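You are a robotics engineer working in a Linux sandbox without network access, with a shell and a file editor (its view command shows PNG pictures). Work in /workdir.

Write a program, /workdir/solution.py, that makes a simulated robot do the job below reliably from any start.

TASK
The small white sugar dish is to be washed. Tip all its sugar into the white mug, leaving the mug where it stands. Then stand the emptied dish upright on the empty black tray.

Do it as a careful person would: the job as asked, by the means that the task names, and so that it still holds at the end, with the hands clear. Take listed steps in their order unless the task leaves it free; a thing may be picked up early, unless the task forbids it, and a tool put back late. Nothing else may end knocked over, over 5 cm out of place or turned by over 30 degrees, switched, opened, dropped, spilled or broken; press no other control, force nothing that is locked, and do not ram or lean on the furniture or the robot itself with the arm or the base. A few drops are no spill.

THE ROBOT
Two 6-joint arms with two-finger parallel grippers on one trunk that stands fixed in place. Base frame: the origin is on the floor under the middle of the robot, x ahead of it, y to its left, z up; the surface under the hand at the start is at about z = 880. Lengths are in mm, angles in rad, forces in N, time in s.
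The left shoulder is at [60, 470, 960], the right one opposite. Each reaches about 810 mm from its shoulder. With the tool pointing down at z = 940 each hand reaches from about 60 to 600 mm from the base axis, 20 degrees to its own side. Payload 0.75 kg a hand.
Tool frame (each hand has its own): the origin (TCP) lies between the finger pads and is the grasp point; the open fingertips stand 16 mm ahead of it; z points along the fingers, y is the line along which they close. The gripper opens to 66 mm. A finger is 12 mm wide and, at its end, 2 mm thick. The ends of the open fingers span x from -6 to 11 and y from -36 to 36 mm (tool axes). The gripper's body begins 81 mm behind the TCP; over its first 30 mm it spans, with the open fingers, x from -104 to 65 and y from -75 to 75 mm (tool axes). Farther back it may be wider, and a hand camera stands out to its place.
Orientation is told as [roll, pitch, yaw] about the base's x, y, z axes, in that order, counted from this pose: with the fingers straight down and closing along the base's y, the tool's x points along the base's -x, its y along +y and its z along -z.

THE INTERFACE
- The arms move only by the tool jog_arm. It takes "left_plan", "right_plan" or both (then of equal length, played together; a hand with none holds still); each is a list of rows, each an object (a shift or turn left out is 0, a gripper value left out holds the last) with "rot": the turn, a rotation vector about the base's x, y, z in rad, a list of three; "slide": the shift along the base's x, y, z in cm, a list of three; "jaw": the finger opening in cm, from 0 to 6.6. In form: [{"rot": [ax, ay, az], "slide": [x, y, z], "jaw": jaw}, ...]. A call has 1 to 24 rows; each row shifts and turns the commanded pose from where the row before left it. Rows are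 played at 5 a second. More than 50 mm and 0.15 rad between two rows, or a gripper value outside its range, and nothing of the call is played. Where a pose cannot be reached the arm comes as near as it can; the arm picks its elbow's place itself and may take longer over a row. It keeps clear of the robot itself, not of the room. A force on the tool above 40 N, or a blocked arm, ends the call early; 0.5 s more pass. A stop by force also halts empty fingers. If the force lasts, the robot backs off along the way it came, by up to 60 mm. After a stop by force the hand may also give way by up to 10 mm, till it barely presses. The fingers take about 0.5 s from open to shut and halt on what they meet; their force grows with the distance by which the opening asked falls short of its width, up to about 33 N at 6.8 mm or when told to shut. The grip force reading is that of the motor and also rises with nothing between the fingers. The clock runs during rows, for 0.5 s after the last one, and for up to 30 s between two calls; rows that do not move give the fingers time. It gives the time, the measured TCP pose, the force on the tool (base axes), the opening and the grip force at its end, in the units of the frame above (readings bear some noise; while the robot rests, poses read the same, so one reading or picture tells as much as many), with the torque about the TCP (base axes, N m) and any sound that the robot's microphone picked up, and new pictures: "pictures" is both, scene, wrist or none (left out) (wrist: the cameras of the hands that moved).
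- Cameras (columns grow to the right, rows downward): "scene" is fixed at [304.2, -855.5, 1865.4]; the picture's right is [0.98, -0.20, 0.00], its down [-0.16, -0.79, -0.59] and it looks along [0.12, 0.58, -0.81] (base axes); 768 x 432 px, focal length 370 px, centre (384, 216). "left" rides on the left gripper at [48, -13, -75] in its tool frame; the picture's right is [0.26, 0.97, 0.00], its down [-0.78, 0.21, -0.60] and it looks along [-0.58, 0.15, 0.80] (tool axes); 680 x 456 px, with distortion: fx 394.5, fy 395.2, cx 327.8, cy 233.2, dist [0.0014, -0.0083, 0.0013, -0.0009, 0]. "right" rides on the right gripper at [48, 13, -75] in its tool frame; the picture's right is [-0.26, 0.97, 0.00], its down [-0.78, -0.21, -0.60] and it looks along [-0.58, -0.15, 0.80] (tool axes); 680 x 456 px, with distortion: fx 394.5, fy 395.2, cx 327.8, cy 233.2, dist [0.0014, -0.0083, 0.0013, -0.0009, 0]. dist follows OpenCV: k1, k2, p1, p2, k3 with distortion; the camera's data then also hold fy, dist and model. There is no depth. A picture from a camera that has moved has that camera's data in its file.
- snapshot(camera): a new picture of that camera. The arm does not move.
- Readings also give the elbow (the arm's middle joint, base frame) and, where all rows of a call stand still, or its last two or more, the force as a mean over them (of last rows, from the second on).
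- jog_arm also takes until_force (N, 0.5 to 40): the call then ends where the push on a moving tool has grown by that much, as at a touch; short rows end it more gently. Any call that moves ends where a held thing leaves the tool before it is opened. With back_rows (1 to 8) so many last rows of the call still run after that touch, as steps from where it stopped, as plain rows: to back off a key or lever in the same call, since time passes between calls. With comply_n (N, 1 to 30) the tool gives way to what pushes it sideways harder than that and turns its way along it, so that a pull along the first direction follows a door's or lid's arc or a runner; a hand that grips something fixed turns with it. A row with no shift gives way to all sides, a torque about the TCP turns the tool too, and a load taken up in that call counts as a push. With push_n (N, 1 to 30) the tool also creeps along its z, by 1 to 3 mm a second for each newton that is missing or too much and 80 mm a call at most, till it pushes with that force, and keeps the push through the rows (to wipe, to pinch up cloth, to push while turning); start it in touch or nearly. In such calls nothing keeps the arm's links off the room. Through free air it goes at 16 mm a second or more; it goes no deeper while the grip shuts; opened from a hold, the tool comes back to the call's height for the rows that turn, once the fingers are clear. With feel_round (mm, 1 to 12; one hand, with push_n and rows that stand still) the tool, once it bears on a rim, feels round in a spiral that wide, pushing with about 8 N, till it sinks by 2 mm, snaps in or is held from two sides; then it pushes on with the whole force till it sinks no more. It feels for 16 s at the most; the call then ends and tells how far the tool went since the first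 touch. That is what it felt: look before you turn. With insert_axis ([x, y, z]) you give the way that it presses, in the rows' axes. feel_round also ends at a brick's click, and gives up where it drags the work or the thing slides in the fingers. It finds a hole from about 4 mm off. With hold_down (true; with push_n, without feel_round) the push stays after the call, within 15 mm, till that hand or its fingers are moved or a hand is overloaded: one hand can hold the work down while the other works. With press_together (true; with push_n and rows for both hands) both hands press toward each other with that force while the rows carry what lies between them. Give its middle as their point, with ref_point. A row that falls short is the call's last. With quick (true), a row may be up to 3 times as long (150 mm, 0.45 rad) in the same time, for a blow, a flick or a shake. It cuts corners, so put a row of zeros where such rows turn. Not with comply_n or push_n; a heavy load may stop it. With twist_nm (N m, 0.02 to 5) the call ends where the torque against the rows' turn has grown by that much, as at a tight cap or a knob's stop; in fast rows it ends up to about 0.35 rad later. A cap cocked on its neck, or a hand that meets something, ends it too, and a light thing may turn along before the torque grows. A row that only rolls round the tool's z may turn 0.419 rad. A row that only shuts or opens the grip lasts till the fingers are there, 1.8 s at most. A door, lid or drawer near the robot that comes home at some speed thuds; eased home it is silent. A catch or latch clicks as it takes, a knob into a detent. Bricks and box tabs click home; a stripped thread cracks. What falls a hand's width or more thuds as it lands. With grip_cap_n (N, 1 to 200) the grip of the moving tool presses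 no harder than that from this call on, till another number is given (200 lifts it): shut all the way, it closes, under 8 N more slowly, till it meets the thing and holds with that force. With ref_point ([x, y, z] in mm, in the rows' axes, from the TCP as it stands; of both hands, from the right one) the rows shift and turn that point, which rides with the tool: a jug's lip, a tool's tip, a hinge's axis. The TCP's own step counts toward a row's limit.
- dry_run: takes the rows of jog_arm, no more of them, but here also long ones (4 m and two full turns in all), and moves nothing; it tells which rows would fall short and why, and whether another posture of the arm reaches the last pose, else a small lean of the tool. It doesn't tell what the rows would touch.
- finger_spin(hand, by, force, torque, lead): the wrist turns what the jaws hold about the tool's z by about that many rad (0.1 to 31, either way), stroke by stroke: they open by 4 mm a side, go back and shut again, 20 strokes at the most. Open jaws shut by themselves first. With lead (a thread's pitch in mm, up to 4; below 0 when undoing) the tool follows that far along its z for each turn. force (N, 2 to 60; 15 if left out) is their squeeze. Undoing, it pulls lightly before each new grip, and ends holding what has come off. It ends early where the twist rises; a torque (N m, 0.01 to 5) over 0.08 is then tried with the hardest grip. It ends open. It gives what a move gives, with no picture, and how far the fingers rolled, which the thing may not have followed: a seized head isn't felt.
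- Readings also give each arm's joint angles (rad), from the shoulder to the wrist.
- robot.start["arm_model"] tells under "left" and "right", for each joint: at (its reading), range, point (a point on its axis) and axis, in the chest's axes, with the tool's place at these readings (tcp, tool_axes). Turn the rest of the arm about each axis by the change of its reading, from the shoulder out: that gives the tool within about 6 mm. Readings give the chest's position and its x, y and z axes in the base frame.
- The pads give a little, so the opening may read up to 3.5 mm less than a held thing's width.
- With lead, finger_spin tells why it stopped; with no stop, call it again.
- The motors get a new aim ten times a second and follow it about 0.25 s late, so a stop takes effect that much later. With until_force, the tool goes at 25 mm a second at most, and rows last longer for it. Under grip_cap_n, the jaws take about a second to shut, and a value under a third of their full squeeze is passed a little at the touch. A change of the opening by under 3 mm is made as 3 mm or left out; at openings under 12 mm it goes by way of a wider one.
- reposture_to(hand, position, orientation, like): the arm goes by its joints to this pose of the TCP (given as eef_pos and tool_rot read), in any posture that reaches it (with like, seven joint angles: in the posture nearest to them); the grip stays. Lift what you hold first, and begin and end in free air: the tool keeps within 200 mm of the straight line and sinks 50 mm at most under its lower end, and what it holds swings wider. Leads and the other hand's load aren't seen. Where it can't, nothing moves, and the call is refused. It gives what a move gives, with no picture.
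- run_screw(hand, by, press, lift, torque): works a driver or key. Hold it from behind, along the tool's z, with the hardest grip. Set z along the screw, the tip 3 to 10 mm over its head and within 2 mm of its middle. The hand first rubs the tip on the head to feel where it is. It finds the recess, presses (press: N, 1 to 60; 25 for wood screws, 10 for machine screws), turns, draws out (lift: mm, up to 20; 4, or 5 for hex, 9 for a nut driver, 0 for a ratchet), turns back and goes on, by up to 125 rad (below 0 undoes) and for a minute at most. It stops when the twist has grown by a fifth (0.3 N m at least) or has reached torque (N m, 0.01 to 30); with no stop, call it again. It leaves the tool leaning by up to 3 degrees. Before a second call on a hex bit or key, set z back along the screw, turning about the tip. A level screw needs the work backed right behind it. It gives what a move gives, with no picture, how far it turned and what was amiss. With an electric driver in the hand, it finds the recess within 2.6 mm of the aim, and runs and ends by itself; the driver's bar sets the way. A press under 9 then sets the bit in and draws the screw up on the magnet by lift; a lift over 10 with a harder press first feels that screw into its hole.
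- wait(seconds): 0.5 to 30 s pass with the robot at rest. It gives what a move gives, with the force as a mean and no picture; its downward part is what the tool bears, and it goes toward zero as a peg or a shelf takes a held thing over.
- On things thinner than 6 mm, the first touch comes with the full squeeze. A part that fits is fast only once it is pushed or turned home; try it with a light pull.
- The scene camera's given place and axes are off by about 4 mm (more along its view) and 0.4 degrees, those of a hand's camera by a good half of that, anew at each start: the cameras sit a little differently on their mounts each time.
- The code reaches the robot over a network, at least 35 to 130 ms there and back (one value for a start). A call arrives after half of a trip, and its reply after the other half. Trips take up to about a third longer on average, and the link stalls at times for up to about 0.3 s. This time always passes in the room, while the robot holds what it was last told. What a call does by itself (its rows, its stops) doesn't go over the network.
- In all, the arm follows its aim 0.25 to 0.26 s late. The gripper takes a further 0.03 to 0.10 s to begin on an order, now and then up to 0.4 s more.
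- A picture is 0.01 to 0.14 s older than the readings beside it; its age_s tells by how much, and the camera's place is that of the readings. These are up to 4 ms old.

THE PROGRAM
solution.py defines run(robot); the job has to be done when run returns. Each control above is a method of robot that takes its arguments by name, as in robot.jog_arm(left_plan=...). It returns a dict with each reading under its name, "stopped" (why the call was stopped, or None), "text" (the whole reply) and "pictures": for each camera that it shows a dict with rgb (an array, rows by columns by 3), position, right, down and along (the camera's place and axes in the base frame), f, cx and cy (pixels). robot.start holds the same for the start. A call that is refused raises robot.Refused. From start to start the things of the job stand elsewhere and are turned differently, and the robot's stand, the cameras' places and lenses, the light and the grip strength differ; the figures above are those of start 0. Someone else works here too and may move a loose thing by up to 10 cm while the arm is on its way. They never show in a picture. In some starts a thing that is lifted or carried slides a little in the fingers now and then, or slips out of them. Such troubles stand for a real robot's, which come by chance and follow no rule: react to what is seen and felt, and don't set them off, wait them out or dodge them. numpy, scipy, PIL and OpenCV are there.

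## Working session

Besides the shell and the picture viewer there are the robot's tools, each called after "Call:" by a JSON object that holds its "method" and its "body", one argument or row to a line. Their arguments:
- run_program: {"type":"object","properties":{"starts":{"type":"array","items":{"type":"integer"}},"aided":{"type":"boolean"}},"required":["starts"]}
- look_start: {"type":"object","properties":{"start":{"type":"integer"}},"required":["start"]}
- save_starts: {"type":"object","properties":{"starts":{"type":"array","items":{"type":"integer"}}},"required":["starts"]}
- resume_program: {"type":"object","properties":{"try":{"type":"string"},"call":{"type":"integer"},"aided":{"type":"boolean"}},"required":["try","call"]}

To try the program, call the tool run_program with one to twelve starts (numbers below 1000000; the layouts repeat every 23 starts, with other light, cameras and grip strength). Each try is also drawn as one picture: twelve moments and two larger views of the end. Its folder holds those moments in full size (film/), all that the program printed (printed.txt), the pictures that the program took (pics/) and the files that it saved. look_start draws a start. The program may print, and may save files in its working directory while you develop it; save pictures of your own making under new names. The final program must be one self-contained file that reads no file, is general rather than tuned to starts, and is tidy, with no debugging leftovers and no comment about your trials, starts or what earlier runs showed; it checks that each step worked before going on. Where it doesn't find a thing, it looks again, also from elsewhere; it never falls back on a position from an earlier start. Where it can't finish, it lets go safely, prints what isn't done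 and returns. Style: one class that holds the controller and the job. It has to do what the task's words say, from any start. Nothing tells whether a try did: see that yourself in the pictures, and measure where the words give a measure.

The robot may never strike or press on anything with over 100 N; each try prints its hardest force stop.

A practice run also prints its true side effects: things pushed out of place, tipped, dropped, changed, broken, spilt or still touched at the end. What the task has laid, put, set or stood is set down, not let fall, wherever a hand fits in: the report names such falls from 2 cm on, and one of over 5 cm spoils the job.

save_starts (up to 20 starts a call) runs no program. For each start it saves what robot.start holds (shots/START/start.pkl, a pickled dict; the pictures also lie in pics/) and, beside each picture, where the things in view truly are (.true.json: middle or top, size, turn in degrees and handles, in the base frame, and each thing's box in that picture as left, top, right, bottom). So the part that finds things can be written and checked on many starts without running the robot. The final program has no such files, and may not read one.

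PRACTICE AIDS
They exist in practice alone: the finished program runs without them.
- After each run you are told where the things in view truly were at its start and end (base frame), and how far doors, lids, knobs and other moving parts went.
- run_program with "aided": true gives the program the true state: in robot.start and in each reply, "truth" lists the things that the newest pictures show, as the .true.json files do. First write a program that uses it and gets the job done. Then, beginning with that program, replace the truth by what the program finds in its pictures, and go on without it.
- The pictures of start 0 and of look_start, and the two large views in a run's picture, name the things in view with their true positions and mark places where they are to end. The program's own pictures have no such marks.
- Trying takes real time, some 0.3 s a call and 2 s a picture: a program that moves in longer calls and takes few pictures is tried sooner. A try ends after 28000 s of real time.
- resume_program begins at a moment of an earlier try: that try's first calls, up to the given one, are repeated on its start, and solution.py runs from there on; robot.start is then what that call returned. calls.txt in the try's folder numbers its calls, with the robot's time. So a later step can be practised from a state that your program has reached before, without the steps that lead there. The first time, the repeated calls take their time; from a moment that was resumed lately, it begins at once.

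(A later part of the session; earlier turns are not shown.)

Call:
{"method": "run_program", "body": {
  "starts": [30,41,49,53,47,48],
  "aided": true
}}

```text
start 30: the program ran to its end; ended at 328 s after 214 calls; force stops 0; side effects: sugar dish is still touched; picture: runs/018_start30/film.png
truly, at the start (base frame, mm): sugar dish middle [383.0, 12.0, 903.0], turned 92.0 degrees; mug middle [543.0, -113.0, 924.0], turned -47.0 degrees; black tray top [477.0, -431.0, 884.0], turned 142.0 degrees; kettle switch middle [633.0, 463.0, 918.0], turned to 0.0 degrees (shut 0.0, open 14.0); serving tray middle [477.0, -431.0, 889.0], turned 142.0 degrees
truly, at the end (base frame, mm): sugar dish middle [409.0, 23.0, 919.0], turned 126.0 degrees; mug middle [543.0, -113.0, 924.0], turned -47.0 degrees; black tray top [477.0, -431.0, 884.0], turned 142.0 degrees; teaspoon middle [753.0, 190.0, 891.0], turned -90.0 degrees; tea tray middle [765.0, 190.0, 889.0], turned 180.0 degrees; teaspoon middle [785.0, 190.0, 891.0], turned -90.0 degrees; tumbler middle [810.0, -35.0, 930.0], turned -180.0 degrees; coaster middle [810.0, -35.0, 883.0], turned -165.0 degrees
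truly, parts that move: kettle switch turns from 0 (shut) to 14 (open) degrees: 0 at the start, 0 to 0 on the way, 0 at the end; top drawer slides from 0 (shut) to 370 (open) mm: 0 at the start, 0 to 0 on the way, 0 at the end; spray bottle trigger turns from 0 (shut) to 20 (open) degrees: -0 at the start, -0 to -0 on the way, -0 at the end
Setback: the dish has slipped from the fingers.
Setback: the dish has slipped from the fingers.
11 lifts; grip 15.0 #47 w5.8>5.0 dz2 r-1,-5; #114 w3.8>3.1 dz10 r0,0; #162 the dish has slipped fro; #188 the dish has slipped fro
F 30;

start 41: the program ran to its end; ended at 304 s after 193 calls; force stops 0; side effects: spilled 4 ml or g; sugar dish is still touched; something was spilt; picture: runs/018_start41/film.png
truly, at the start (base frame, mm): sugar dish middle [459.0, 5.0, 903.0], turned 139.0 degrees; mug middle [427.0, -133.0, 924.0], turned 91.0 degrees; black tray top [399.0, -438.0, 884.0], turned 1.0 degrees; kettle switch middle [584.0, 462.0, 918.0], turned to 0.0 degrees (shut 0.0, open 14.0); serving tray middle [399.0, -438.0, 889.0], turned 1.0 degrees; kettle lid middle [681.0, 514.0, 1095.0], turned to -0.0 degrees (shut 0.0, open 82.0); kettle middle [680.0, 486.0, 994.0], turned -90.0 degrees
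truly, at the end (base frame, mm): sugar dish middle [459.0, -11.0, 917.0], turned 137.0 degrees; mug middle [427.0, -133.0, 924.0], turned 91.0 degrees; black tray top [399.0, -438.0, 884.0], turned 1.0 degrees; teaspoon middle [703.0, 190.0, 891.0], turned -90.0 degrees; tea tray middle [715.0, 190.0, 889.0], turned 180.0 degrees; tumbler middle [760.0, -35.0, 930.0], turned 180.0 degrees; coaster middle [760.0, -35.0, 883.0], turned -165.0 degrees; teaspoon middle [735.0, 190.0, 891.0], turned -90.0 degrees; sponge middle [760.0, -160.0, 895.0]; tea stick middle [801.0, 255.0, 950.0], turned 180.0 degrees; tumbler middle [875.0, -35.0, 930.0], turned 180.0 degrees; tea stick middle [822.0, 243.0, 950.0], turned 180.0 degrees; tea stick holder middle [815.0, 255.0, 919.0], turned 180.0 degrees; coaster middle [875.0, -35.0, 883.0], turned 180.0 degrees
truly, parts that move: kettle switch turns from 0 (shut) to 14 (open) degrees: 0 at the start, 0 to 0 on the way, 0 at the end; kettle lid turns from 0 (shut) to 82 (open) degrees: -0 at the start, -0 to -0 on the way, -0 at the end; spray bottle trigger turns from 0 (shut) to 20 (open) degrees: -0 at the start, -0 to -0 on the way, -0 at the end; top drawer slides from 0 (shut) to 370 (open) mm: 0 at the start, 0 to 0 on the way, 0 at the end
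Setback: the dish has slipped from the fingers.
Setback: the dish has slipped from the fingers.
9 lifts; grip 13.3 #28 the dish has slipped fro; #164 the dish has slipped fro
F 30;

start 49: the program ran to its end; ended at 324 s after 214 calls; force stops 0; side effects: sugar dish is still touched; picture: runs/018_start49/film.png
truly, at the start (base frame, mm): sugar dish middle [320.0, 34.0, 903.0], turned -79.0 degrees; mug middle [491.0, -140.0, 924.0], turned -152.0 degrees; black tray top [454.0, -433.0, 884.0], turned -120.0 degrees; kettle switch middle [584.0, 462.0, 918.0], turned to 0.0 degrees (shut 0.0, open 14.0); kettle middle [680.0, 486.0, 994.0], turned -90.0 degrees; serving tray middle [454.0, -433.0, 889.0], turned -120.0 degrees
truly, at the end (base frame, mm): sugar dish middle [286.0, 63.0, 920.0], turned -64.0 degrees; mug middle [491.0, -140.0, 924.0], turned -152.0 degrees; black tray top [454.0, -433.0, 884.0], turned -120.0 degrees
truly, parts that move: kettle switch turns from 0 (shut) to 14 (open) degrees: 0 at the start, 0 to 0 on the way, 0 at the end; spray bottle trigger turns from 0 (shut) to 20 (open) degrees: -0 at the start, -0 to -0 on the way, -0 at the end
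Setback: the dish has slipped from the fingers.
11 lifts; grip 13.5 #29 the dish has slipped fro; #57 w5.7>4.3 dz11 r0,4; #88 w3.9>3.6 dz0 r-0,-3; #198 w3.9>3.6 dz1 r-0,-3
F 28;

start 53: the program ran to its end; ended at 319 s after 209 calls; force stops 0; side effects: sugar dish is still touched; picture: runs/018_start53/film.png
truly, at the start (base frame, mm): sugar dish middle [383.0, 12.0, 903.0], turned 92.0 degrees; mug middle [543.0, -113.0, 924.0], turned -47.0 degrees; black tray top [477.0, -431.0, 884.0], turned 142.0 degrees; kettle switch middle [633.0, 463.0, 918.0], turned to 0.0 degrees (shut 0.0, open 14.0); serving tray middle [477.0, -431.0, 889.0], turned 142.0 degrees
truly, at the end (base frame, mm): sugar dish middle [430.0, -8.0, 920.0], turned 99.0 degrees; mug middle [543.0, -113.0, 924.0], turned -47.0 degrees; black tray top [477.0, -431.0, 884.0], turned 142.0 degrees; teaspoon middle [753.0, 190.0, 891.0], turned -90.0 degrees; tea tray middle [765.0, 190.0, 889.0], turned 180.0 degrees; tumbler middle [810.0, -35.0, 930.0], turned -180.0 degrees; teaspoon middle [785.0, 190.0, 891.0], turned -90.0 degrees; coaster middle [810.0, -35.0, 883.0], turned -165.0 degrees; sponge middle [810.0, -160.0, 895.0]
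truly, parts that move: kettle switch turns from 0 (shut) to 14 (open) degrees: 0 at the start, 0 to 0 on the way, 0 at the end; top drawer slides from 0 (shut) to 370 (open) mm: 0 at the start, 0 to 0 on the way, 0 at the end; spray bottle trigger turns from 0 (shut) to 20 (open) degrees: -0 at the start, -0 to -0 on the way, -0 at the end
Setback: the dish has slipped from the fingers.
Setback: the dish has slipped from the fingers.
10 lifts; grip 15.4 #49 the dish has slipped fro; #98 w5.5>4.8 dz2 r-1,-7; #135 w5.5>5.2 dz1 r-1,-5; #150 the dish has slipped fro; #196 w4.4>3.7 dz2 r-1,-3
F 31;

start 47: the program ran to its end; ended at 315 s after 206 calls; force stops 0; side effects: sugar dish is still touched; picture: runs/018_start47/film.png
truly, at the start (base frame, mm): sugar dish middle [386.0, -11.0, 903.0], turned 111.0 degrees; mug middle [400.0, -170.0, 924.0], turned -10.0 degrees; black tray top [449.0, -453.0, 884.0], turned -28.0 degrees; serving tray middle [449.0, -453.0, 889.0], turned -28.0 degrees; kettle switch middle [634.0, 412.0, 918.0], turned to 0.0 degrees (shut 0.0, open 14.0)
truly, at the end (base frame, mm): sugar dish middle [381.0, -11.0, 922.0], turned 127.0 degrees; mug middle [400.0, -170.0, 924.0], turned -10.0 degrees; black tray top [449.0, -453.0, 884.0], turned -28.0 degrees; top drawer middle [494.0, -216.0, 702.0], slid to 0.0 (shut 0.0, open 370.0); teaspoon middle [753.0, 140.0, 891.0], turned -90.0 degrees; tea tray middle [765.0, 140.0, 889.0], turned 180.0 degrees; teaspoon middle [785.0, 140.0, 891.0], turned -90.0 degrees
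truly, parts that move: kettle switch turns from 0 (shut) to 14 (open) degrees: 0 at the start, 0 to 0 on the way, 0 at the end; top drawer slides from 0 (shut) to 370 (open) mm: 0 at the start, 0 to 0 on the way, 0 at the end
11 lifts; grip 14.3 #101 w5.7>4.9 dz2 r0,-6; #140 w3.8>3.4 dz1 r-0,-3; #155 w3.8>3.0 dz10 r0,0
F 22;

start 48: the program ran to its end; ended at 314 s after 197 calls; force stops 0; side effects: sugar dish is still touched; picture: runs/018_start48/film.png
truly, at the start (base frame, mm): sugar dish middle [400.0, -34.0, 903.0], turned 82.0 degrees; mug middle [571.0, -58.0, 924.0], turned 174.0 degrees; black tray top [513.0, -309.0, 884.0], turned -11.0 degrees; kettle switch middle [633.0, 463.0, 918.0], turned to 0.0 degrees (shut 0.0, open 14.0); serving tray middle [513.0, -309.0, 889.0], turned -11.0 degrees
truly, at the end (base frame, mm): sugar dish middle [481.0, -70.0, 918.0], turned 91.0 degrees; mug middle [573.0, -57.0, 924.0], turned 171.0 degrees; black tray top [513.0, -309.0, 884.0], turned -11.0 degrees; serving tray middle [513.0, -309.0, 889.0], turned -11.0 degrees; tumbler middle [810.0, -35.0, 930.0], turned -180.0 degrees; coaster middle [810.0, -35.0, 883.0], turned -165.0 degrees; teaspoon middle [753.0, 190.0, 891.0], turned -90.0 degrees; sponge middle [810.0, -160.0, 895.0]; tea tray middle [765.0, 190.0, 889.0], turned 180.0 degrees; teaspoon middle [785.0, 190.0, 891.0], turned -90.0 degrees
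truly, parts that move: kettle switch turns from 0 (shut) to 14 (open) degrees: 0 at the start, 0 to 0 on the way, 0 at the end; top drawer slides from 0 (shut) to 370 (open) mm: 0 at the start, 0 to 0 on the way, 0 at the end; spray bottle trigger turns from 0 (shut) to 20 (open) degrees: -0 at the start, -0 to -0 on the way, -0 at the end
Setback: the dish has slipped from the fingers.
Setback: the dish has slipped from the fingers.
Setback: the dish has slipped from the fingers.
9 lifts; grip 13.4 #28 the dish has slipped fro; #104 the dish has slipped fro; #131 w5.7>5.1 dz1 r-1,-4; #149 the dish has slipped fro
F 32;
```

```bash
cd /workdir; ls -la . dev; ls runs | tail -30; wc -l dev/*.py
```

```text
.:
total 92
drwxr-xr-x  7 agent agent  4096 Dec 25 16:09 .
drwxr-xr-x 22 root  root   4096 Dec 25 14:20 ..
drwxr-xr-x  2 agent agent  4096 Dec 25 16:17 dev
drwxr-xr-x  2 agent agent  4096 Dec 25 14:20 pics
drwxr-xr-x 90 agent agent  4096 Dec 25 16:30 runs
drwxr-xr-x 65 agent agent  4096 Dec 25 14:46 shots
-rw-r--r--  1 agent agent 63326 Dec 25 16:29 solution.py
drwxr-xr-x  3 agent agent  4096 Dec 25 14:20 start0

dev:
total 420
drwxr-xr-x 2 agent agent  4096 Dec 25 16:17 .
drwxr-xr-x 7 agent agent  4096 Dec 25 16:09 ..
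-rw-r--r-- 1 agent agent  5280 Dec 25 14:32 ba.py
-rw-r--r-- 1 agent agent  5183 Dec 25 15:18 ba2.py
-rw-r--r-- 1 agent agent  1896 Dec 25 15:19 ba3.py
-rw-r--r-- 1 agent agent  2082 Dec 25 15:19 ba4.py
-rw-r--r-- 1 agent agent  2141 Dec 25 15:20 ba5.py
-rw-r--r-- 1 agent agent  4309 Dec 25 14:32 base.py
-rw-r--r-- 1 agent agent  2039 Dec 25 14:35 ctl.py
-rw-r--r-- 1 agent agent  6890 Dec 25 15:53 debug.py
-rw-r--r-- 1 agent agent  1482 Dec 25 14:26 e1.py
-rw-r--r-- 1 agent agent  1235 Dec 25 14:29 e2.py
-rw-r--r-- 1 agent agent  2375 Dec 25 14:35 e3.py
-rw-r--r-- 1 agent agent  1276 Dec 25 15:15 e4.py
-rw-r--r-- 1 agent agent   706 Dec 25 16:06 ends.py
-rw-r--r-- 1 agent agent  2585 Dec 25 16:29 exp.py
-rw-r--r-- 1 agent agent  2008 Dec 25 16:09 fake.py
-rw-r--r-- 1 agent agent  1370 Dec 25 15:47 fr.py
-rw-r--r-- 1 agent agent  1503 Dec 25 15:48 fr2.py
-rw-r--r-- 1 agent agent  3132 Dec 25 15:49 fr3.py
-rw-r--r-- 1 agent agent   421 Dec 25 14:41 layouts.py
-rw-r--r-- 1 agent agent 53798 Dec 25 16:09 main.py
-rw-r--r-- 1 agent agent 49163 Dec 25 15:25 main_v1.py
-rw-r--r-- 1 agent agent 52141 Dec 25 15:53 main_v2.py
-rw-r--r-- 1 agent agent 53576 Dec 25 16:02 main_v3.py
-rw-r--r-- 1 agent agent  1014 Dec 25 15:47 plot.py
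-rw-r--r-- 1 agent agent   622 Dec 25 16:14 raw.py
-rw-r--r-- 1 agent agent  2251 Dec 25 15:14 replay.py
-rw-r--r-- 1 agent agent   543 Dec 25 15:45 show.py
-rw-r--r-- 1 agent agent  1254 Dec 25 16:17 slides.py
-rw-r--r-- 1 agent agent  2284 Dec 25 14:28 t1.py
-rw-r--r-- 1 agent agent  1045 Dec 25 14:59 t10.py
-rw-r--r-- 1 agent agent  2553 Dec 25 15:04 t11.py
-rw-r--r-- 1 agent agent  1076 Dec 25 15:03 t12.py
-rw-r--r-- 1 agent agent   379 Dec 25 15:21 t13.py
-rw-r--r-- 1 agent agent  1655 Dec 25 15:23 t14.py
-rw-r--r-- 1 agent agent   601 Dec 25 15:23 t15.py
-rw-r--r-- 1 agent agent  1681 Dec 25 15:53 t16.py
-rw-r--r-- 1 agent agent  2352 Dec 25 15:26 t17.py
-rw-r--r-- 1 agent agent  1061 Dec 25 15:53 t18.py
-rw-r--r-- 1 agent agent  1043 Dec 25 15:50 t19.py
-rw-r--r-- 1 agent agent  1275 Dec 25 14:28 t2.py
-rw-r--r-- 1 agent agent   397 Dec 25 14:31 t3.py
-rw-r--r-- 1 agent agent  1459 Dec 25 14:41 t4.py
-rw-r--r-- 1 agent agent  1950 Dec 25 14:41 t5.py
-rw-r--r-- 1 agent agent  2175 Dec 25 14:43 t6.py
-rw-r--r-- 1 agent agent   969 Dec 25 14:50 t7.py
-rw-r--r-- 1 agent agent  2834 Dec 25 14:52 t8.py
-rw-r--r-- 1 agent agent   931 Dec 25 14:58 t9.py
-rw-r--r-- 1 agent agent   212 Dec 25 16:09 table.py
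-rw-r--r-- 1 agent agent  1715 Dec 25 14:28 vis.py
014_start48
014_start49
014_start50
014_start51
014_start52
014_start53
015_start13
015_start28
015_start38
015_start46
015_start51
015_start53
016_start14
016_start15
016_start30
016_start41
016_start49
016_start53
017_start30
017_start41
017_start47
017_start48
017_start49
017_start53
018_start30
018_start41
018_start47
018_start48
018_start49
018_start53
    90 dev/ba.py
    89 dev/ba2.py
    34 dev/ba3.py
    26 dev/ba4.py
    29 dev/ba5.py
    88 dev/base.py
    40 dev/ctl.py
    96 dev/debug.py
    28 dev/e1.py
    24 dev/e2.py
    44 dev/e3.py
    22 dev/e4.py
    11 dev/ends.py
    47 dev/exp.py
    38 dev/fake.py
    19 dev/fr.py
    21 dev/fr2.py
    50 dev/fr3.py
     7 dev/layouts.py
  1034 dev/main.py
   946 dev/main_v1.py
  1001 dev/main_v2.py
  1029 dev/main_v3.py
    11 dev/plot.py
    11 dev/raw.py
    34 dev/replay.py
     9 dev/show.py
    20 dev/slides.py
    38 dev/t1.py
    16 dev/t10.py
    32 dev/t11.py
    15 dev/t12.py
     7 dev/t13.py
    32 dev/t14.py
    13 dev/t15.py
    29 dev/t16.py
    33 dev/t17.py
    15 dev/t18.py
    15 dev/t19.py
    17 dev/t2.py
     8 dev/t3.py
    25 dev/t4.py
    30 dev/t5.py
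    32 dev/t6.py
    17 dev/t7.py
    48 dev/t8.py
    15 dev/t9.py
     2 dev/table.py
    29 dev/vis.py
  5366 total
```

```bash
cd /workdir; sed -n 1,520p dev/main.py
```

```text
"""Tip the sugar dish into the mug, then stand the dish on the black tray.

The dish is wider than the jaws, so it is pinched by its wall. Dish and mug are
found by their bright rims. Every rim that is seen updates one Kalman filter over
the places of the things, the dish's seat in the fingers, the joints' zero errors
and the cameras' mounting errors. Lengths are in mm, poses are 4 x 4 matrices.
"""
from itertools import product
from types import SimpleNamespace

import cv2
import numpy as np
from scipy.ndimage import gaussian_filter1d, map_coordinates, uniform_filter1d
from scipy.spatial.transform import Rotation

X, Y, Z = np.eye(3)
HANDS = ("right", "left")
MIRROR = {"right": 1, "left": -1}
TOOL_DOWN = np.diag([-1.0, 1.0, -1.0])
TOOL_IN_LINK = np.array([[0.0, 0, 1], [0, 1, 0], [-1, 0, 0]])
# How far the joints trail their command: a fixed part, and a part for each metre that the tool is out.
JOINT_SAG = np.array([[0, 0.0156, -0.011, 0, 0, 0], [0, -0.0626, 0, 0, 0, 0]])
JOINT_FRICTION = np.array([[0.0037, 0.006, 0.007, 0.0024, 0.003, 0.0015], [0, 0.024, 0, 0, 0, 0]])
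LEAD_LIMIT = np.array([20, 20, 25, 0.06, 0.06, 0.06])
# Near a straight elbow the joints' friction reads as a large force, so the wrist is kept within an easy reach.
LEAST_ELBOW, LEAST_WRIST = 0.64, 0.3
EASY_REACH, FULL_REACH = 566, 583

# The hand as boxes (x, y and z ranges in the tool frame), and a finger as two convex pieces.
HAND_BOXES = [(-8, 12, -20, 20, -15, 16), (-16, 20, -36, 36, -50, -15),
              (-24, 28, -55, 55, -81, -50), (-33, 35, -75, 75, -112, -81),
              (-106, -30, -23, 23, -132, -81), (35, 65, -26, 26, -100, -66),
              (-35, 35, -40, 40, -240, -112)]
FINGER_PIECES = [[(3, -1, 17), (11, -1, 17), (11, 3, 17), (3, -1, -45), (-37, 13, -45), (25, 27, -45)],
                 [(3, -1, -53), (19, 18, -35), (23, 35, -36), (7, 44, -35), (22, -1, -70),
                  (22, 27, -70), (-20, -1, -60), (-20, 30, -60)]]
ARM_RADIUS = 42

TABLE_Z = 880.0
WORK_MIDDLE = np.array([450.0, 0.0, TABLE_Z])
# Outer radius and width of the rim, height, and the outline as (radius, depth under the rim).
SHAPES = {"dish": SimpleNamespace(radius=44.1, band=3.25, height=45, outline=[(44.1, 0), (39.7, 33.7), (25, 45)]),
          "mug": SimpleNamespace(radius=37.9, band=3.85, height=88, outline=[(37.9, 0), (37, 84), (34, 88)])}
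MUG_ENVELOPE = [(37, 0), (58, 7), (72, 20)]  # with its handle on any side
TRAY_SIZE, TRAY_RIM, TRAY_FLOOR = np.array([328.0, 267.0]), 18, 4

GRIP_LEAN, GRIP_DEPTH, WALL_FLARE = np.radians(33), 10, 0.11
# How far the dish's shift and turn along the tool's axes may be off when it is taken, and change between two looks.
SEAT_AT_GRASP = np.array([2.5, 0.8, 2.5, 0.03, 0.04, 0.03])
SEAT_SLIDE = np.array([1.5, 0.2, 1.5, 0.01, 0.05, 0.01])
LEAST_MATCH, MOST_SURPRISE = 0.72, 3.8
JAW_OPEN, JAW_ASTRIDE = 66, 28
HOVER, LIFT_OFF, CRUISE = 65, 20, 113
# Tilt in degrees against the height of the pouring lip over the mug's rim.
LIP_HEIGHT = ([0, 30, 45, 60, 75, 90, 102, 111, 121, 131], [68, 56, 45, 33, 21, 13, 12, 17, 28, 40])
LIP_SETBACK = 10
TILT_STOPS = (30, 52, 64, 73, 80, 87, 94, 102, 111, 121, 131)
TILT_BRISK, TILT_DRY = 52, 73  # up to the second, no sugar runs yet
STEPS_ALLOWED, SETBACKS_ALLOWED = 30, 8


def turn(vector):
    return cv2.Rodrigues(np.asarray(vector, float))[0]


def turn_vector(rot):
    return Rotation.from_matrix(rot).as_rotvec()


def pose(rot=np.eye(3), at=(0, 0, 0)):
    result = np.eye(4)
    result[:3, :3], result[:3, 3] = rot, at
    return result


def inverse(frame):
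    return pose(frame[:3, :3].T, -frame[:3, :3].T @ frame[:3, 3])


def carry(frame, points):
    return np.asarray(points, float) @ frame[:3, :3].T + frame[:3, 3]


def shifted(frame, shift, spin=(0, 0, 0)):
    """The frame moved, and turned about its own origin, along the base's axes."""
    return pose(turn(spin) @ frame[:3, :3], frame[:3, 3] + shift)


def gap(start, end):
    """Shift and turn that lead from one frame to another."""
    return end[:3, 3] - start[:3, 3], turn_vector(end[:3, :3] @ start[:3, :3].T)


def line(start, end, step=25.0, angle_step=0.1):
    shift, spin = gap(start, end)
    count = int(max(1, np.ceil(np.linalg.norm(shift) / step), np.ceil(np.linalg.norm(spin) / angle_step)))
    return [shifted(start, shift * k / count, spin * k / count) for k in range(1, count + 1)]


def spokes(count, first=0.0, span=2 * np.pi):
    angle = first + np.arange(count) * span / count
    return np.column_stack([np.cos(angle), np.sin(angle), np.zeros(count)])


def body_points(shape):
    return np.vstack([spokes(24) * radius - Z * depth for radius, depth in shape.outline])


def box_points(box, spacing):
    axes = [np.linspace(low, high, int((high - low) / spacing) + 2) for low, high in zip(box[::2], box[1::2])]
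    return np.array(list(product(*axes)))


def jacobian(function, state):
    base = function(state)
    return base, np.stack([(function(state + step) - base) / 1e-4 for step in np.eye(len(state)) * 1e-4], -1)


def sample(image, pixels):
    return map_coordinates(image, [pixels[..., 1], pixels[..., 0]], order=1, mode="nearest")


def pixels_of(view, points):
    """Picture places of points that are given in the camera's frame."""
    depth = np.maximum(points[..., 2], 3.0)
    x, y = points[..., 0] / depth, points[..., 1] / depth
    k1, k2, p1, p2, k3 = view.dist
    r = np.minimum(x * x + y * y, 2.0)
    gain = 1 + r * (k1 + r * (k2 + r * k3))
    bent = [x * gain + 2 * p1 * x * y + p2 * (r + 2 * x * x), y * gain + p1 * (r + 2 * y * y) + 2 * p2 * x * y]
    return np.stack(bent, -1) * view.focal + view.centre


def rays_of(view, pixels):
    matrix = np.array([[view.focal[0], 0, view.centre[0]], [0, view.focal[1], view.centre[1]], [0, 0, 1]])
    flat = cv2.undistortPoints(pixels.reshape(-1, 1, 2), matrix, view.dist).reshape(-1, 2)
    return np.column_stack([flat, np.ones(len(flat))])


def wall_grip(hand):
    """The dish's rim in the frame of a tool that pinches its wall, leaning along the rim."""
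    side = -MIRROR[hand]
    flare = turn(X * side * WALL_FLARE)
    wall = SHAPES["dish"].radius - SHAPES["dish"].band / 2
    return inverse(pose(flare @ turn(-Y * GRIP_LEAN) @ TOOL_DOWN, -Y * side * wall - flare @ Z * GRIP_DEPTH))


HAND_POINTS = np.vstack([box_points(box, 25) for box in HAND_BOXES])


class SugarDishJob:
    """The controller of both arms and the job that it does with them."""

    def __init__(self, robot):
        self.robot = robot
        self.reading = robot.start
        self.random = np.random.default_rng(0)
        self.arms = {hand: self.describe_arm(hand) for hand in HANDS}
        self.worker, self.helper = HANDS
        self.holder = None
        self.tray = None
        self.origin = None
        self.passing_spot = None
        self.seen = set()
        self.emptied = False

        mount = [1.8, 1.8, 3.5] + [0.004] * 3
        joints = [0.02, 0.015, 0.015, 0.05, 0.03, 0.08]
        spreads = {"right": joints, "left": joints, "right mount": mount, "left mount": mount,
                   "scene mount": [5, 5, 8] + [0.007] * 3, "table": [3],
                   "dish": [1, 1, 0.3], "mug": [1, 1, 0.3], "seat": SEAT_AT_GRASP}
        ends = np.cumsum([len(spread) for spread in spreads.values()])
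        self.slot = {name: slice(end - len(spreads[name]), end) for name, end in zip(spreads, ends)}
        self.state = np.zeros(ends[-1])
        self.covariance = np.diag(np.concatenate(list(spreads.values())) ** 2)
        self.grip = np.eye(4)

    # ------------------------------------------------------------------ kinematics

    def describe_arm(self, hand):
        model = self.reading["arm_model"][hand]
        point = np.array(model["point"], float) + self.reading["chest position"]
        upper = point[3] - point[1]
        outward = turn(Z * MIRROR[hand] * model["at"][0]) @ X
        low, high = np.delete(np.array(model["range"]), 2, 0).T
        low[2], low[4] = LEAST_ELBOW, LEAST_WRIST
        tool = self.read_pose(hand)
        return SimpleNamespace(
            shoulder=point[1], upper=np.linalg.norm(upper), fore=np.linalg.norm(point[5] - point[3]),
            crank=np.arctan2(upper @ outward, upper[2]) - model["at"][1],
            hand=np.linalg.norm(np.array(model["tcp"]) - model["point"][5]), low=low, high=high,
            lens=inverse(tool) @ self.picture_pose(self.reading["pictures"][hand]),
            command=tool, lead=np.zeros(6), heading=np.zeros(6))

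    def read_pose(self, hand):
        rot = Rotation.from_euler("xyz", self.reading[f"{hand}_tool_rot"]).as_matrix()
        return pose(rot @ TOOL_DOWN, self.reading[f"{hand}_eef_pos"])

    def links(self, hand, q):
        """Elbow, wrist and tool pose at these joint angles."""
        arm, sign = self.arms[hand], MIRROR[hand]
        swing = turn(Z * sign * q[0])
        elbow = arm.shoulder + swing @ turn(Y * (q[1] + arm.crank)) @ Z * arm.upper
        fore = swing @ turn(Y * (q[1] + q[2] - np.pi / 2))
        wrist = elbow + fore[:, 0] * arm.fore
        rot = fore @ turn(X * sign * q[3]) @ turn(Y * q[4]) @ turn(X * sign * q[5]) @ TOOL_IN_LINK
        return elbow, wrist, pose(rot, wrist + rot[:, 2] * arm.hand)

    def joints_for(self, hand, tool):
        """Joint angles for a tool pose; the elbow comes out straight where it is out of reach."""
        arm, sign = self.arms[hand], MIRROR[hand]
        wrist = self.wrist(hand, tool)
        swing = np.arctan2(wrist[1], wrist[0])
        cosine = (wrist @ wrist - arm.upper ** 2 - arm.fore ** 2) / (2 * arm.upper * arm.fore)
        bend = np.arccos(np.clip(cosine, -1, 1))
        rise = (np.arctan2(np.hypot(*wrist[:2]), wrist[2])
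                - np.arctan2(arm.fore * np.sin(bend), arm.upper + arm.fore * np.cos(bend)))
        rest = (turn(Z * swing) @ turn(Y * (rise + bend - np.pi / 2))).T @ tool[:3, :3] @ TOOL_IN_LINK.T
        return np.array([sign * swing, rise - arm.crank, bend + arm.crank,
                         sign * np.arctan2(rest[1, 0], -rest[2, 0]), np.arccos(np.clip(rest[0, 0], -1, 1)),
                         sign * np.arctan2(rest[0, 1], rest[0, 2])])

    def motors(self, hand):
        return self.joints_for(hand, self.read_pose(hand))

    def motors_for(self, hand, tool):
        return self.joints_for(hand, tool) - self.state[self.slot[hand]]

    def tool(self, hand):
        """Where the tool truly is."""
        return self.links(hand, self.motors(hand) + self.state[self.slot[hand]])[2]

    def bearing(self, hand, place):
        return np.arctan2(*(place[:2] - self.arms[hand].shoulder[:2])[::-1])

    # ------------------------------------------------------------------ the estimate

    def restart(self, name, value, spread):
        """Forget what was known of one part of the state."""
        slot = self.slot[name]
        self.state[slot] = value
        self.covariance[slot, :] = self.covariance[:, slot] = 0
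        self.loosen(name, spread)

    def loosen(self, name, spread):
        slot = self.slot[name]
        self.covariance[slot, slot] += np.eye(slot.stop - slot.start) * np.square(spread)

    def table(self):
        return TABLE_Z + self.state[self.slot["table"]][0]

    def seat(self, state=None):
        """The dish's rim in the frame of the tool that holds it."""
        seat = (self.state if state is None else state)[self.slot["seat"]]
        return pose(turn(seat[3:]), seat[:3]) @ self.grip

    def rim(self, thing, state=None, motors=None):
        """Frame in the middle of a thing's rim, with z out of its mouth."""
        state = self.state if state is None else state
        if thing == "dish" and self.holder:
            q = motors[self.holder] if motors else self.motors(self.holder)
            return self.links(self.holder, q + state[self.slot[self.holder]])[2] @ self.seat(state)
        level = TABLE_Z + state[self.slot["table"]][0] + SHAPES[thing].height
        return pose(at=state[self.slot[thing]] + Z * level)

    def place(self, thing):
        return self.rim(thing)[:3, 3]

    def camera(self, view, state=None):
        state = self.state if state is None else state
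        error = state[self.slot[f"{view.name} mount"]]
        frame = view.frame
        if view.name in HANDS:
            q = view.motors[view.name] + state[self.slot[view.name]]
            frame = self.links(view.name, q)[2] @ self.arms[view.name].lens
        return frame @ pose(turn(error[3:]), error[:3])

    # ------------------------------------------------------------------ pictures

    @staticmethod
    def picture_pose(picture):
        axes = np.column_stack([picture["right"], picture["down"], picture["along"]])
        return pose(Rotation.from_matrix(axes).as_matrix(), picture["position"])

    def look(self, name):
        return self.view_of(name, self.robot.snapshot(camera=name)["pictures"][name])

    def view_of(self, name, picture):
        view = SimpleNamespace(
            name=name, rgb=picture["rgb"].astype(np.float32), frame=self.picture_pose(picture),
            focal=np.array([picture["f"], picture.get("fy", picture["f"])]),
            centre=np.array([picture["cx"], picture["cy"]]), dist=np.array(picture.get("dist", np.zeros(5)), float),
            motors={hand: self.motors(hand) for hand in HANDS})
        if name in HANDS:
            view.motors[name] = self.joints_for(name, view.frame @ inverse(self.arms[name].lens))
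        view.grey = view.rgb.mean(2)
        view.log = np.log(view.grey + 12)
        view.robot = self.robot_pieces(view)
        return view

    def robot_pieces(self, view):
        """The parts of the robot that may be in the way of a camera, as convex point sets."""
        pieces = []
        cube = box_points((-ARM_RADIUS, ARM_RADIUS) * 3, 999) * 0.8
        for hand in HANDS:
            elbow, wrist, tool = self.links(hand, view.motors[hand] + self.state[self.slot[hand]])
            half = Y * self.reading[f"{hand}_width"] / 2
            pieces += [carry(tool, (piece + half) * [1, sign, 1]) for piece in FINGER_PIECES for sign in (1, -1)]
            if hand != view.name:
                pieces += [carry(tool, box_points(box, 999)) for box in HAND_BOXES[3:]]
                pieces += [np.vstack([cube + elbow, cube + end]) for end in (wrist, self.arms[hand].shoulder)]
        return pieces

    def unhidden(self, view, wanted=None):
        """Mask of the pixels where neither the robot nor another vessel can hide the wanted thing."""
        eye = inverse(self.camera(view))
        pieces = list(view.robot)
        for thing in self.seen - {wanted}:
            rim = self.rim(thing, motors=view.motors)
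            if wanted in self.seen:
                behind = self.rim(wanted, motors=view.motors)
                if np.linalg.norm((eye @ rim)[:3, 3]) > np.linalg.norm((eye @ behind)[:3, 3]):
                    continue
            pieces.append(carry(rim, body_points(SHAPES[thing])))
        hidden = np.zeros(view.grey.shape, np.uint8)
        for piece in pieces:
            points = carry(eye, piece)
            if np.mean(points[:, 2] > 0) > 0.7:
                corners = np.clip(pixels_of(view, points), -5000, 5000).astype(np.int32)
                cv2.fillConvexPoly(hidden, cv2.convexHull(corners), 1)
        hidden = cv2.dilate(hidden, np.ones((5, 5) if view.name == "scene" else (11, 11)))
        hidden[:3] = hidden[-3:] = hidden[:, :3] = hidden[:, -3:] = 1
        return 1 - hidden.astype(np.float32)

    def plan_view(self, view, images, height, middle, reach, pitch, yaw=0.0):
        """The images as seen from straight above on a level plane, and the places of their cells."""
        steps = np.arange(-reach, reach + 1e-6, pitch)
        cells = np.stack(np.meshgrid(steps, steps, [0], indexing="ij"), -1)[:, :, 0]
        places = carry(pose(turn(Z * yaw), (middle[0], middle[1], height)), cells)
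        pixels = pixels_of(view, carry(inverse(self.camera(view)), places)).astype(np.float32)
        return [cv2.remap(image, pixels[..., 0], pixels[..., 1], cv2.INTER_LINEAR, borderMode=cv2.BORDER_REPLICATE)
                for image in images], places

    # ------------------------------------------------------------------ rims

    def ring_candidates(self, view, thing, middle, reach):
        """Places, best first, where a bright ring of the thing's size lies at its height."""
        shape, pitch = SHAPES[thing], 1.5
        radius, flank = shape.radius - shape.band / 2, shape.band / 2 + 3.6
        (grey, clear), places = self.plan_view(view, [view.log, self.unhidden(view, thing)],
                                               self.place(thing)[2], middle, reach + 55, pitch)
        grey = cv2.GaussianBlur(grey, (0, 0), 0.7)
        margin = int(55 / pitch)

        def at(image, offset):
            i, j = margin + np.rint(offset[:2] / pitch).astype(int)
            return image[i:i + len(image) - 2 * margin, j:j + len(image) - 2 * margin]

        total = count = 0
        for spoke in spokes(40):
            crest, shown = at(grey, spoke * radius), at(clear, spoke * radius)
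            outer = np.tanh((crest - at(grey, spoke * (radius + flank))) / 0.15)
            inner = np.tanh((crest - at(grey, spoke * (radius - flank))) / 0.1)
            total, count = total + shown * (0.55 * outer + 0.45 * inner), count + shown
        score = total / np.maximum(count, 28)
        peaks = np.argwhere((score == cv2.dilate(score, np.ones((15, 15)))) & (score > 0.38))
        peaks = sorted(peaks, key=lambda peak: -score[tuple(peak)])[:5]
        return [(score[tuple(peak)], places[tuple(peak + margin)]) for peak in peaks]

    def rim_edges(self, view, thing, state):
        """Curves in the picture along the rim's outer and inner edge.

        The camera of the holding hand sees the near side alone, but with the dish's shoulder as a third curve.
        """
        shape = SHAPES[thing]
        rings, around = [(shape.radius, 0), (shape.radius - shape.band, 0)], spokes(120)
        if thing == "dish" and view.name == self.holder:
            eye = (inverse(self.grip) @ self.arms[view.name].lens)[:3, 3]
            rings, around = rings + [shape.outline[1]], spokes(60, np.arctan2(eye[1], eye[0]) - 0.7, 1.4)
        frame = inverse(self.camera(view, state)) @ self.rim(thing, state, view.motors)
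        return pixels_of(view, carry(frame, [around * radius - Z * depth for radius, depth in rings]))

    @staticmethod
    def outward(curves):
        along = np.gradient(curves, axis=-2)
        normal = along[..., ::-1] * [1, -1] / (np.linalg.norm(along, axis=-1, keepdims=True) + 1e-9)
        return normal * np.sign(np.sum((curves - curves.mean(-2, keepdims=True)) * normal))

    def align_rim(self, view, thing, clear):
        """The likely state whose rim runs best along the picture's edges."""
        curves, slope = jacobian(lambda state: self.rim_edges(view, thing, state), self.state)
        normal = self.outward(curves)
        near = np.all((curves > -40) & (curves < np.array(view.grey.shape[::-1]) + 40), axis=-1)
        if near[0].sum() < 20:
            return None
        band = np.median(np.linalg.norm(curves[0] - curves[1], axis=1)[near[0]])
        curves, slope, normal = curves[near], slope[near], normal[near]
        root = np.linalg.cholesky(self.covariance + 1e-12 * np.eye(len(self.state)))
        modes = np.linalg.svd(np.einsum("na,nas->ns", normal, slope) @ root, full_matrices=False)[2][:5]
        basis = root @ modes.T
        motion = (slope @ basis).reshape(-1, 5)

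        smooth = cv2.GaussianBlur(view.log, (0, 0), max(0.6, band / 10))
        gy, gx = np.gradient(smooth)
        double = np.column_stack([normal[:, 0] ** 2 - normal[:, 1] ** 2, 2 * normal[:, 0] * normal[:, 1]])
        elite, spread = np.zeros((1, 5)), 1.3
        for blur in np.array([3, 2, 1.3, 1]) * max(0.9, band / 6):
            a, b, energy = (cv2.GaussianBlur(part, (0, 0), blur)
                            for part in (gx * gx - gy * gy, 2 * gx * gy, gx * gx + gy * gy))
            scale = clear / (energy + (0.03 / blur) ** 2)
            a, b = a * scale, b * scale
            trials = elite[self.random.integers(len(elite), size=4000)] + spread * self.random.normal(size=(4000, 5))
            trials = np.vstack([elite, trials])
            moved = np.rint(curves + (trials @ motion.T).reshape(len(trials), -1, 2)).astype(int)
            u, v = np.clip(moved[..., 0], 0, a.shape[1] - 1), np.clip(moved[..., 1], 0, a.shape[0] - 1)
            score = (a[v, u] * double[:, 0] + b[v, u] * double[:, 1]).mean(1) - 0.002 * np.sum(trials ** 2, axis=1)
            elite, spread = trials[np.argsort(-score)[:25]], spread * 0.35
        return self.state + basis @ elite[0]

    def fit_rim(self, view, thing):
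        """Fit the state to the thing's rim in one picture; the estimate itself stays as it is."""
        held = thing == "dish" and view.name == self.holder
        clear = np.pad(np.ones_like(view.grey)[6:, 6:], 3) if held else self.unhidden(view, thing)
        state = self.align_rim(view, thing, clear)
        if state is None:
            return None
        information = np.linalg.inv(self.covariance)
        offsets = np.arange(-13, 13.1, 0.25)
        for reach in (1.6, 1.0, 0.7, 0.5):
            curves = self.rim_edges(view, thing, state)
            normal = self.outward(curves)
            band = np.abs(np.sum((curves[0] - curves[1]) * normal[0], axis=1))
            shown = sample(clear, curves) > 0.99
            if shown.sum() < 24:
                return None
            profile = sample(view.grey, curves[:, :, None] + offsets[:, None] * normal[:, :, None])
            rise = 4 * gaussian_filter1d(uniform_filter1d(profile, 3, axis=1), 3, axis=2, order=1)
            rise = np.abs(rise) if held else rise * np.array([-1, 1])[:, None, None]
            peak = (rise >= np.roll(rise, 1, 2)) & (rise >= np.roll(rise, -1, 2))
            rise = rise * peak * (np.abs(offsets) <= reach * np.clip(0.45 * band, 2.2, 6)[:, None])
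            found = curves + offsets[rise.argmax(2)][..., None] * normal
            contrast = rise.max(2) / (sample(view.grey, found) + 20)
            weight = shown * np.clip((contrast - 0.006) / 0.02, 0, 1)
            noise = 0.5 + 0.03 * np.median(band[shown.any(0)])

            def misses(trial):
                return np.sum((self.rim_edges(view, thing, trial) - found) * normal, axis=-1).ravel()

            for _ in range(2):
                miss, slope = jacobian(misses, state)
                trust = weight.ravel() / (1 + (miss / (2.5 * reach * noise)) ** 2) / (8 * noise ** 2)
                # Blur widens or narrows a rim as a whole, so its size is trusted less than its place.
                pull = np.diag(trust) - np.outer(trust, trust) / (trust.sum() + 1 / 0.35 ** 2)
                total = information + slope.T @ pull @ slope
                state = state - np.linalg.solve(total, information @ (state - self.state) + slope.T @ pull @ miss)
        agree = (weight > 0.3) & (np.abs(misses(state)).reshape(shown.shape) < 1.6 * noise)
        parts = agree.sum(1) / np.maximum(shown.sum(1), 1)
        change = state - self.state
        return SimpleNamespace(state=state, covariance=np.linalg.inv(total), shown=shown.mean(), parts=parts,
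                               match=(parts.sum() - 0.67 * parts.min()) / (len(parts) - 0.67),
                               surprise=np.sqrt(change @ information @ change))

    def adopt(self, fit, least_shown):
        good = fit is not None and fit.shown >= least_shown and fit.match > LEAST_MATCH and fit.surprise < MOST_SURPRISE
        if good:
            self.state, self.covariance = fit.state, fit.covariance
        return good

    def sight_in_place(self, view, thing):
        """Measure a thing where it is thought to stand; a doubtful fit has to lie on a bright ring as well."""
        before = self.state, self.covariance
        fit = self.fit_rim(view, thing)
        if self.adopt(fit, 0.35):
            if fit.parts.min() > 0.85 or self.ring_candidates(view, thing, self.place(thing), 4):
                return True
        self.state, self.covariance = before
        return False

    def sight_anew(self, view, thing):
        """Search a picture for a thing that is not yet found, or may have been moved."""
        middle, reach = (self.place(thing), 150) if thing in self.seen else (WORK_MIDDLE, 400)
        least = 0.45 if thing == "dish" and self.emptied else 0.62  # an empty dish is as bright as its rim
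        for score, place in self.ring_candidates(view, thing, middle, reach)[:2]:
            before = self.state.copy(), self.covariance.copy()
            self.restart(thing, [*place[:2], self.state[self.slot[thing]][2]], [25, 25, 0.5])
            if score > least and self.adopt(self.fit_rim(view, thing), 0.55):
                self.seen.add(thing)
                return True
            self.state, self.covariance = before
        return False

    def sight(self, views, thing):
        """Measure a standing thing in these pictures, the most trusted first; the cameras that show it."""
        shown = set()
        for view in views:
            if (thing in self.seen and self.sight_in_place(view, thing)) or (not shown and self.sight_anew(view, thing)):
                shown.add(view.name)
        return shown

    def look_round(self, hand):
        """Look with the fixed camera and an empty hand's; for each thing, the cameras that show it."""
        views = [self.look("scene"), self.look(hand)]
        return {thing: self.sight(views, thing) for thing in ("mug", "dish")}

    def track_seat(self, view):
        """Follow the dish's seat in the fingers, where it may have stayed, or slid a little, or far."""
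        before, best, to_beat = self.covariance.copy(), None, 0
        for slide in (0.15, 1, 3):
            self.loosen("seat", SEAT_SLIDE * slide)
            fit = self.fit_rim(view, "dish")
            if fit is not None and fit.surprise < MOST_SURPRISE and fit.match > to_beat:
                best, to_beat = fit, fit.match + 0.05
            if to_beat > 0.92:
                break
        self.covariance = before
        return self.adopt(best, 0.3)

    def graininess(self, view):
        """Share of the dish's visible inside that is rough with grains."""
        shape = SHAPES["dish"]
```

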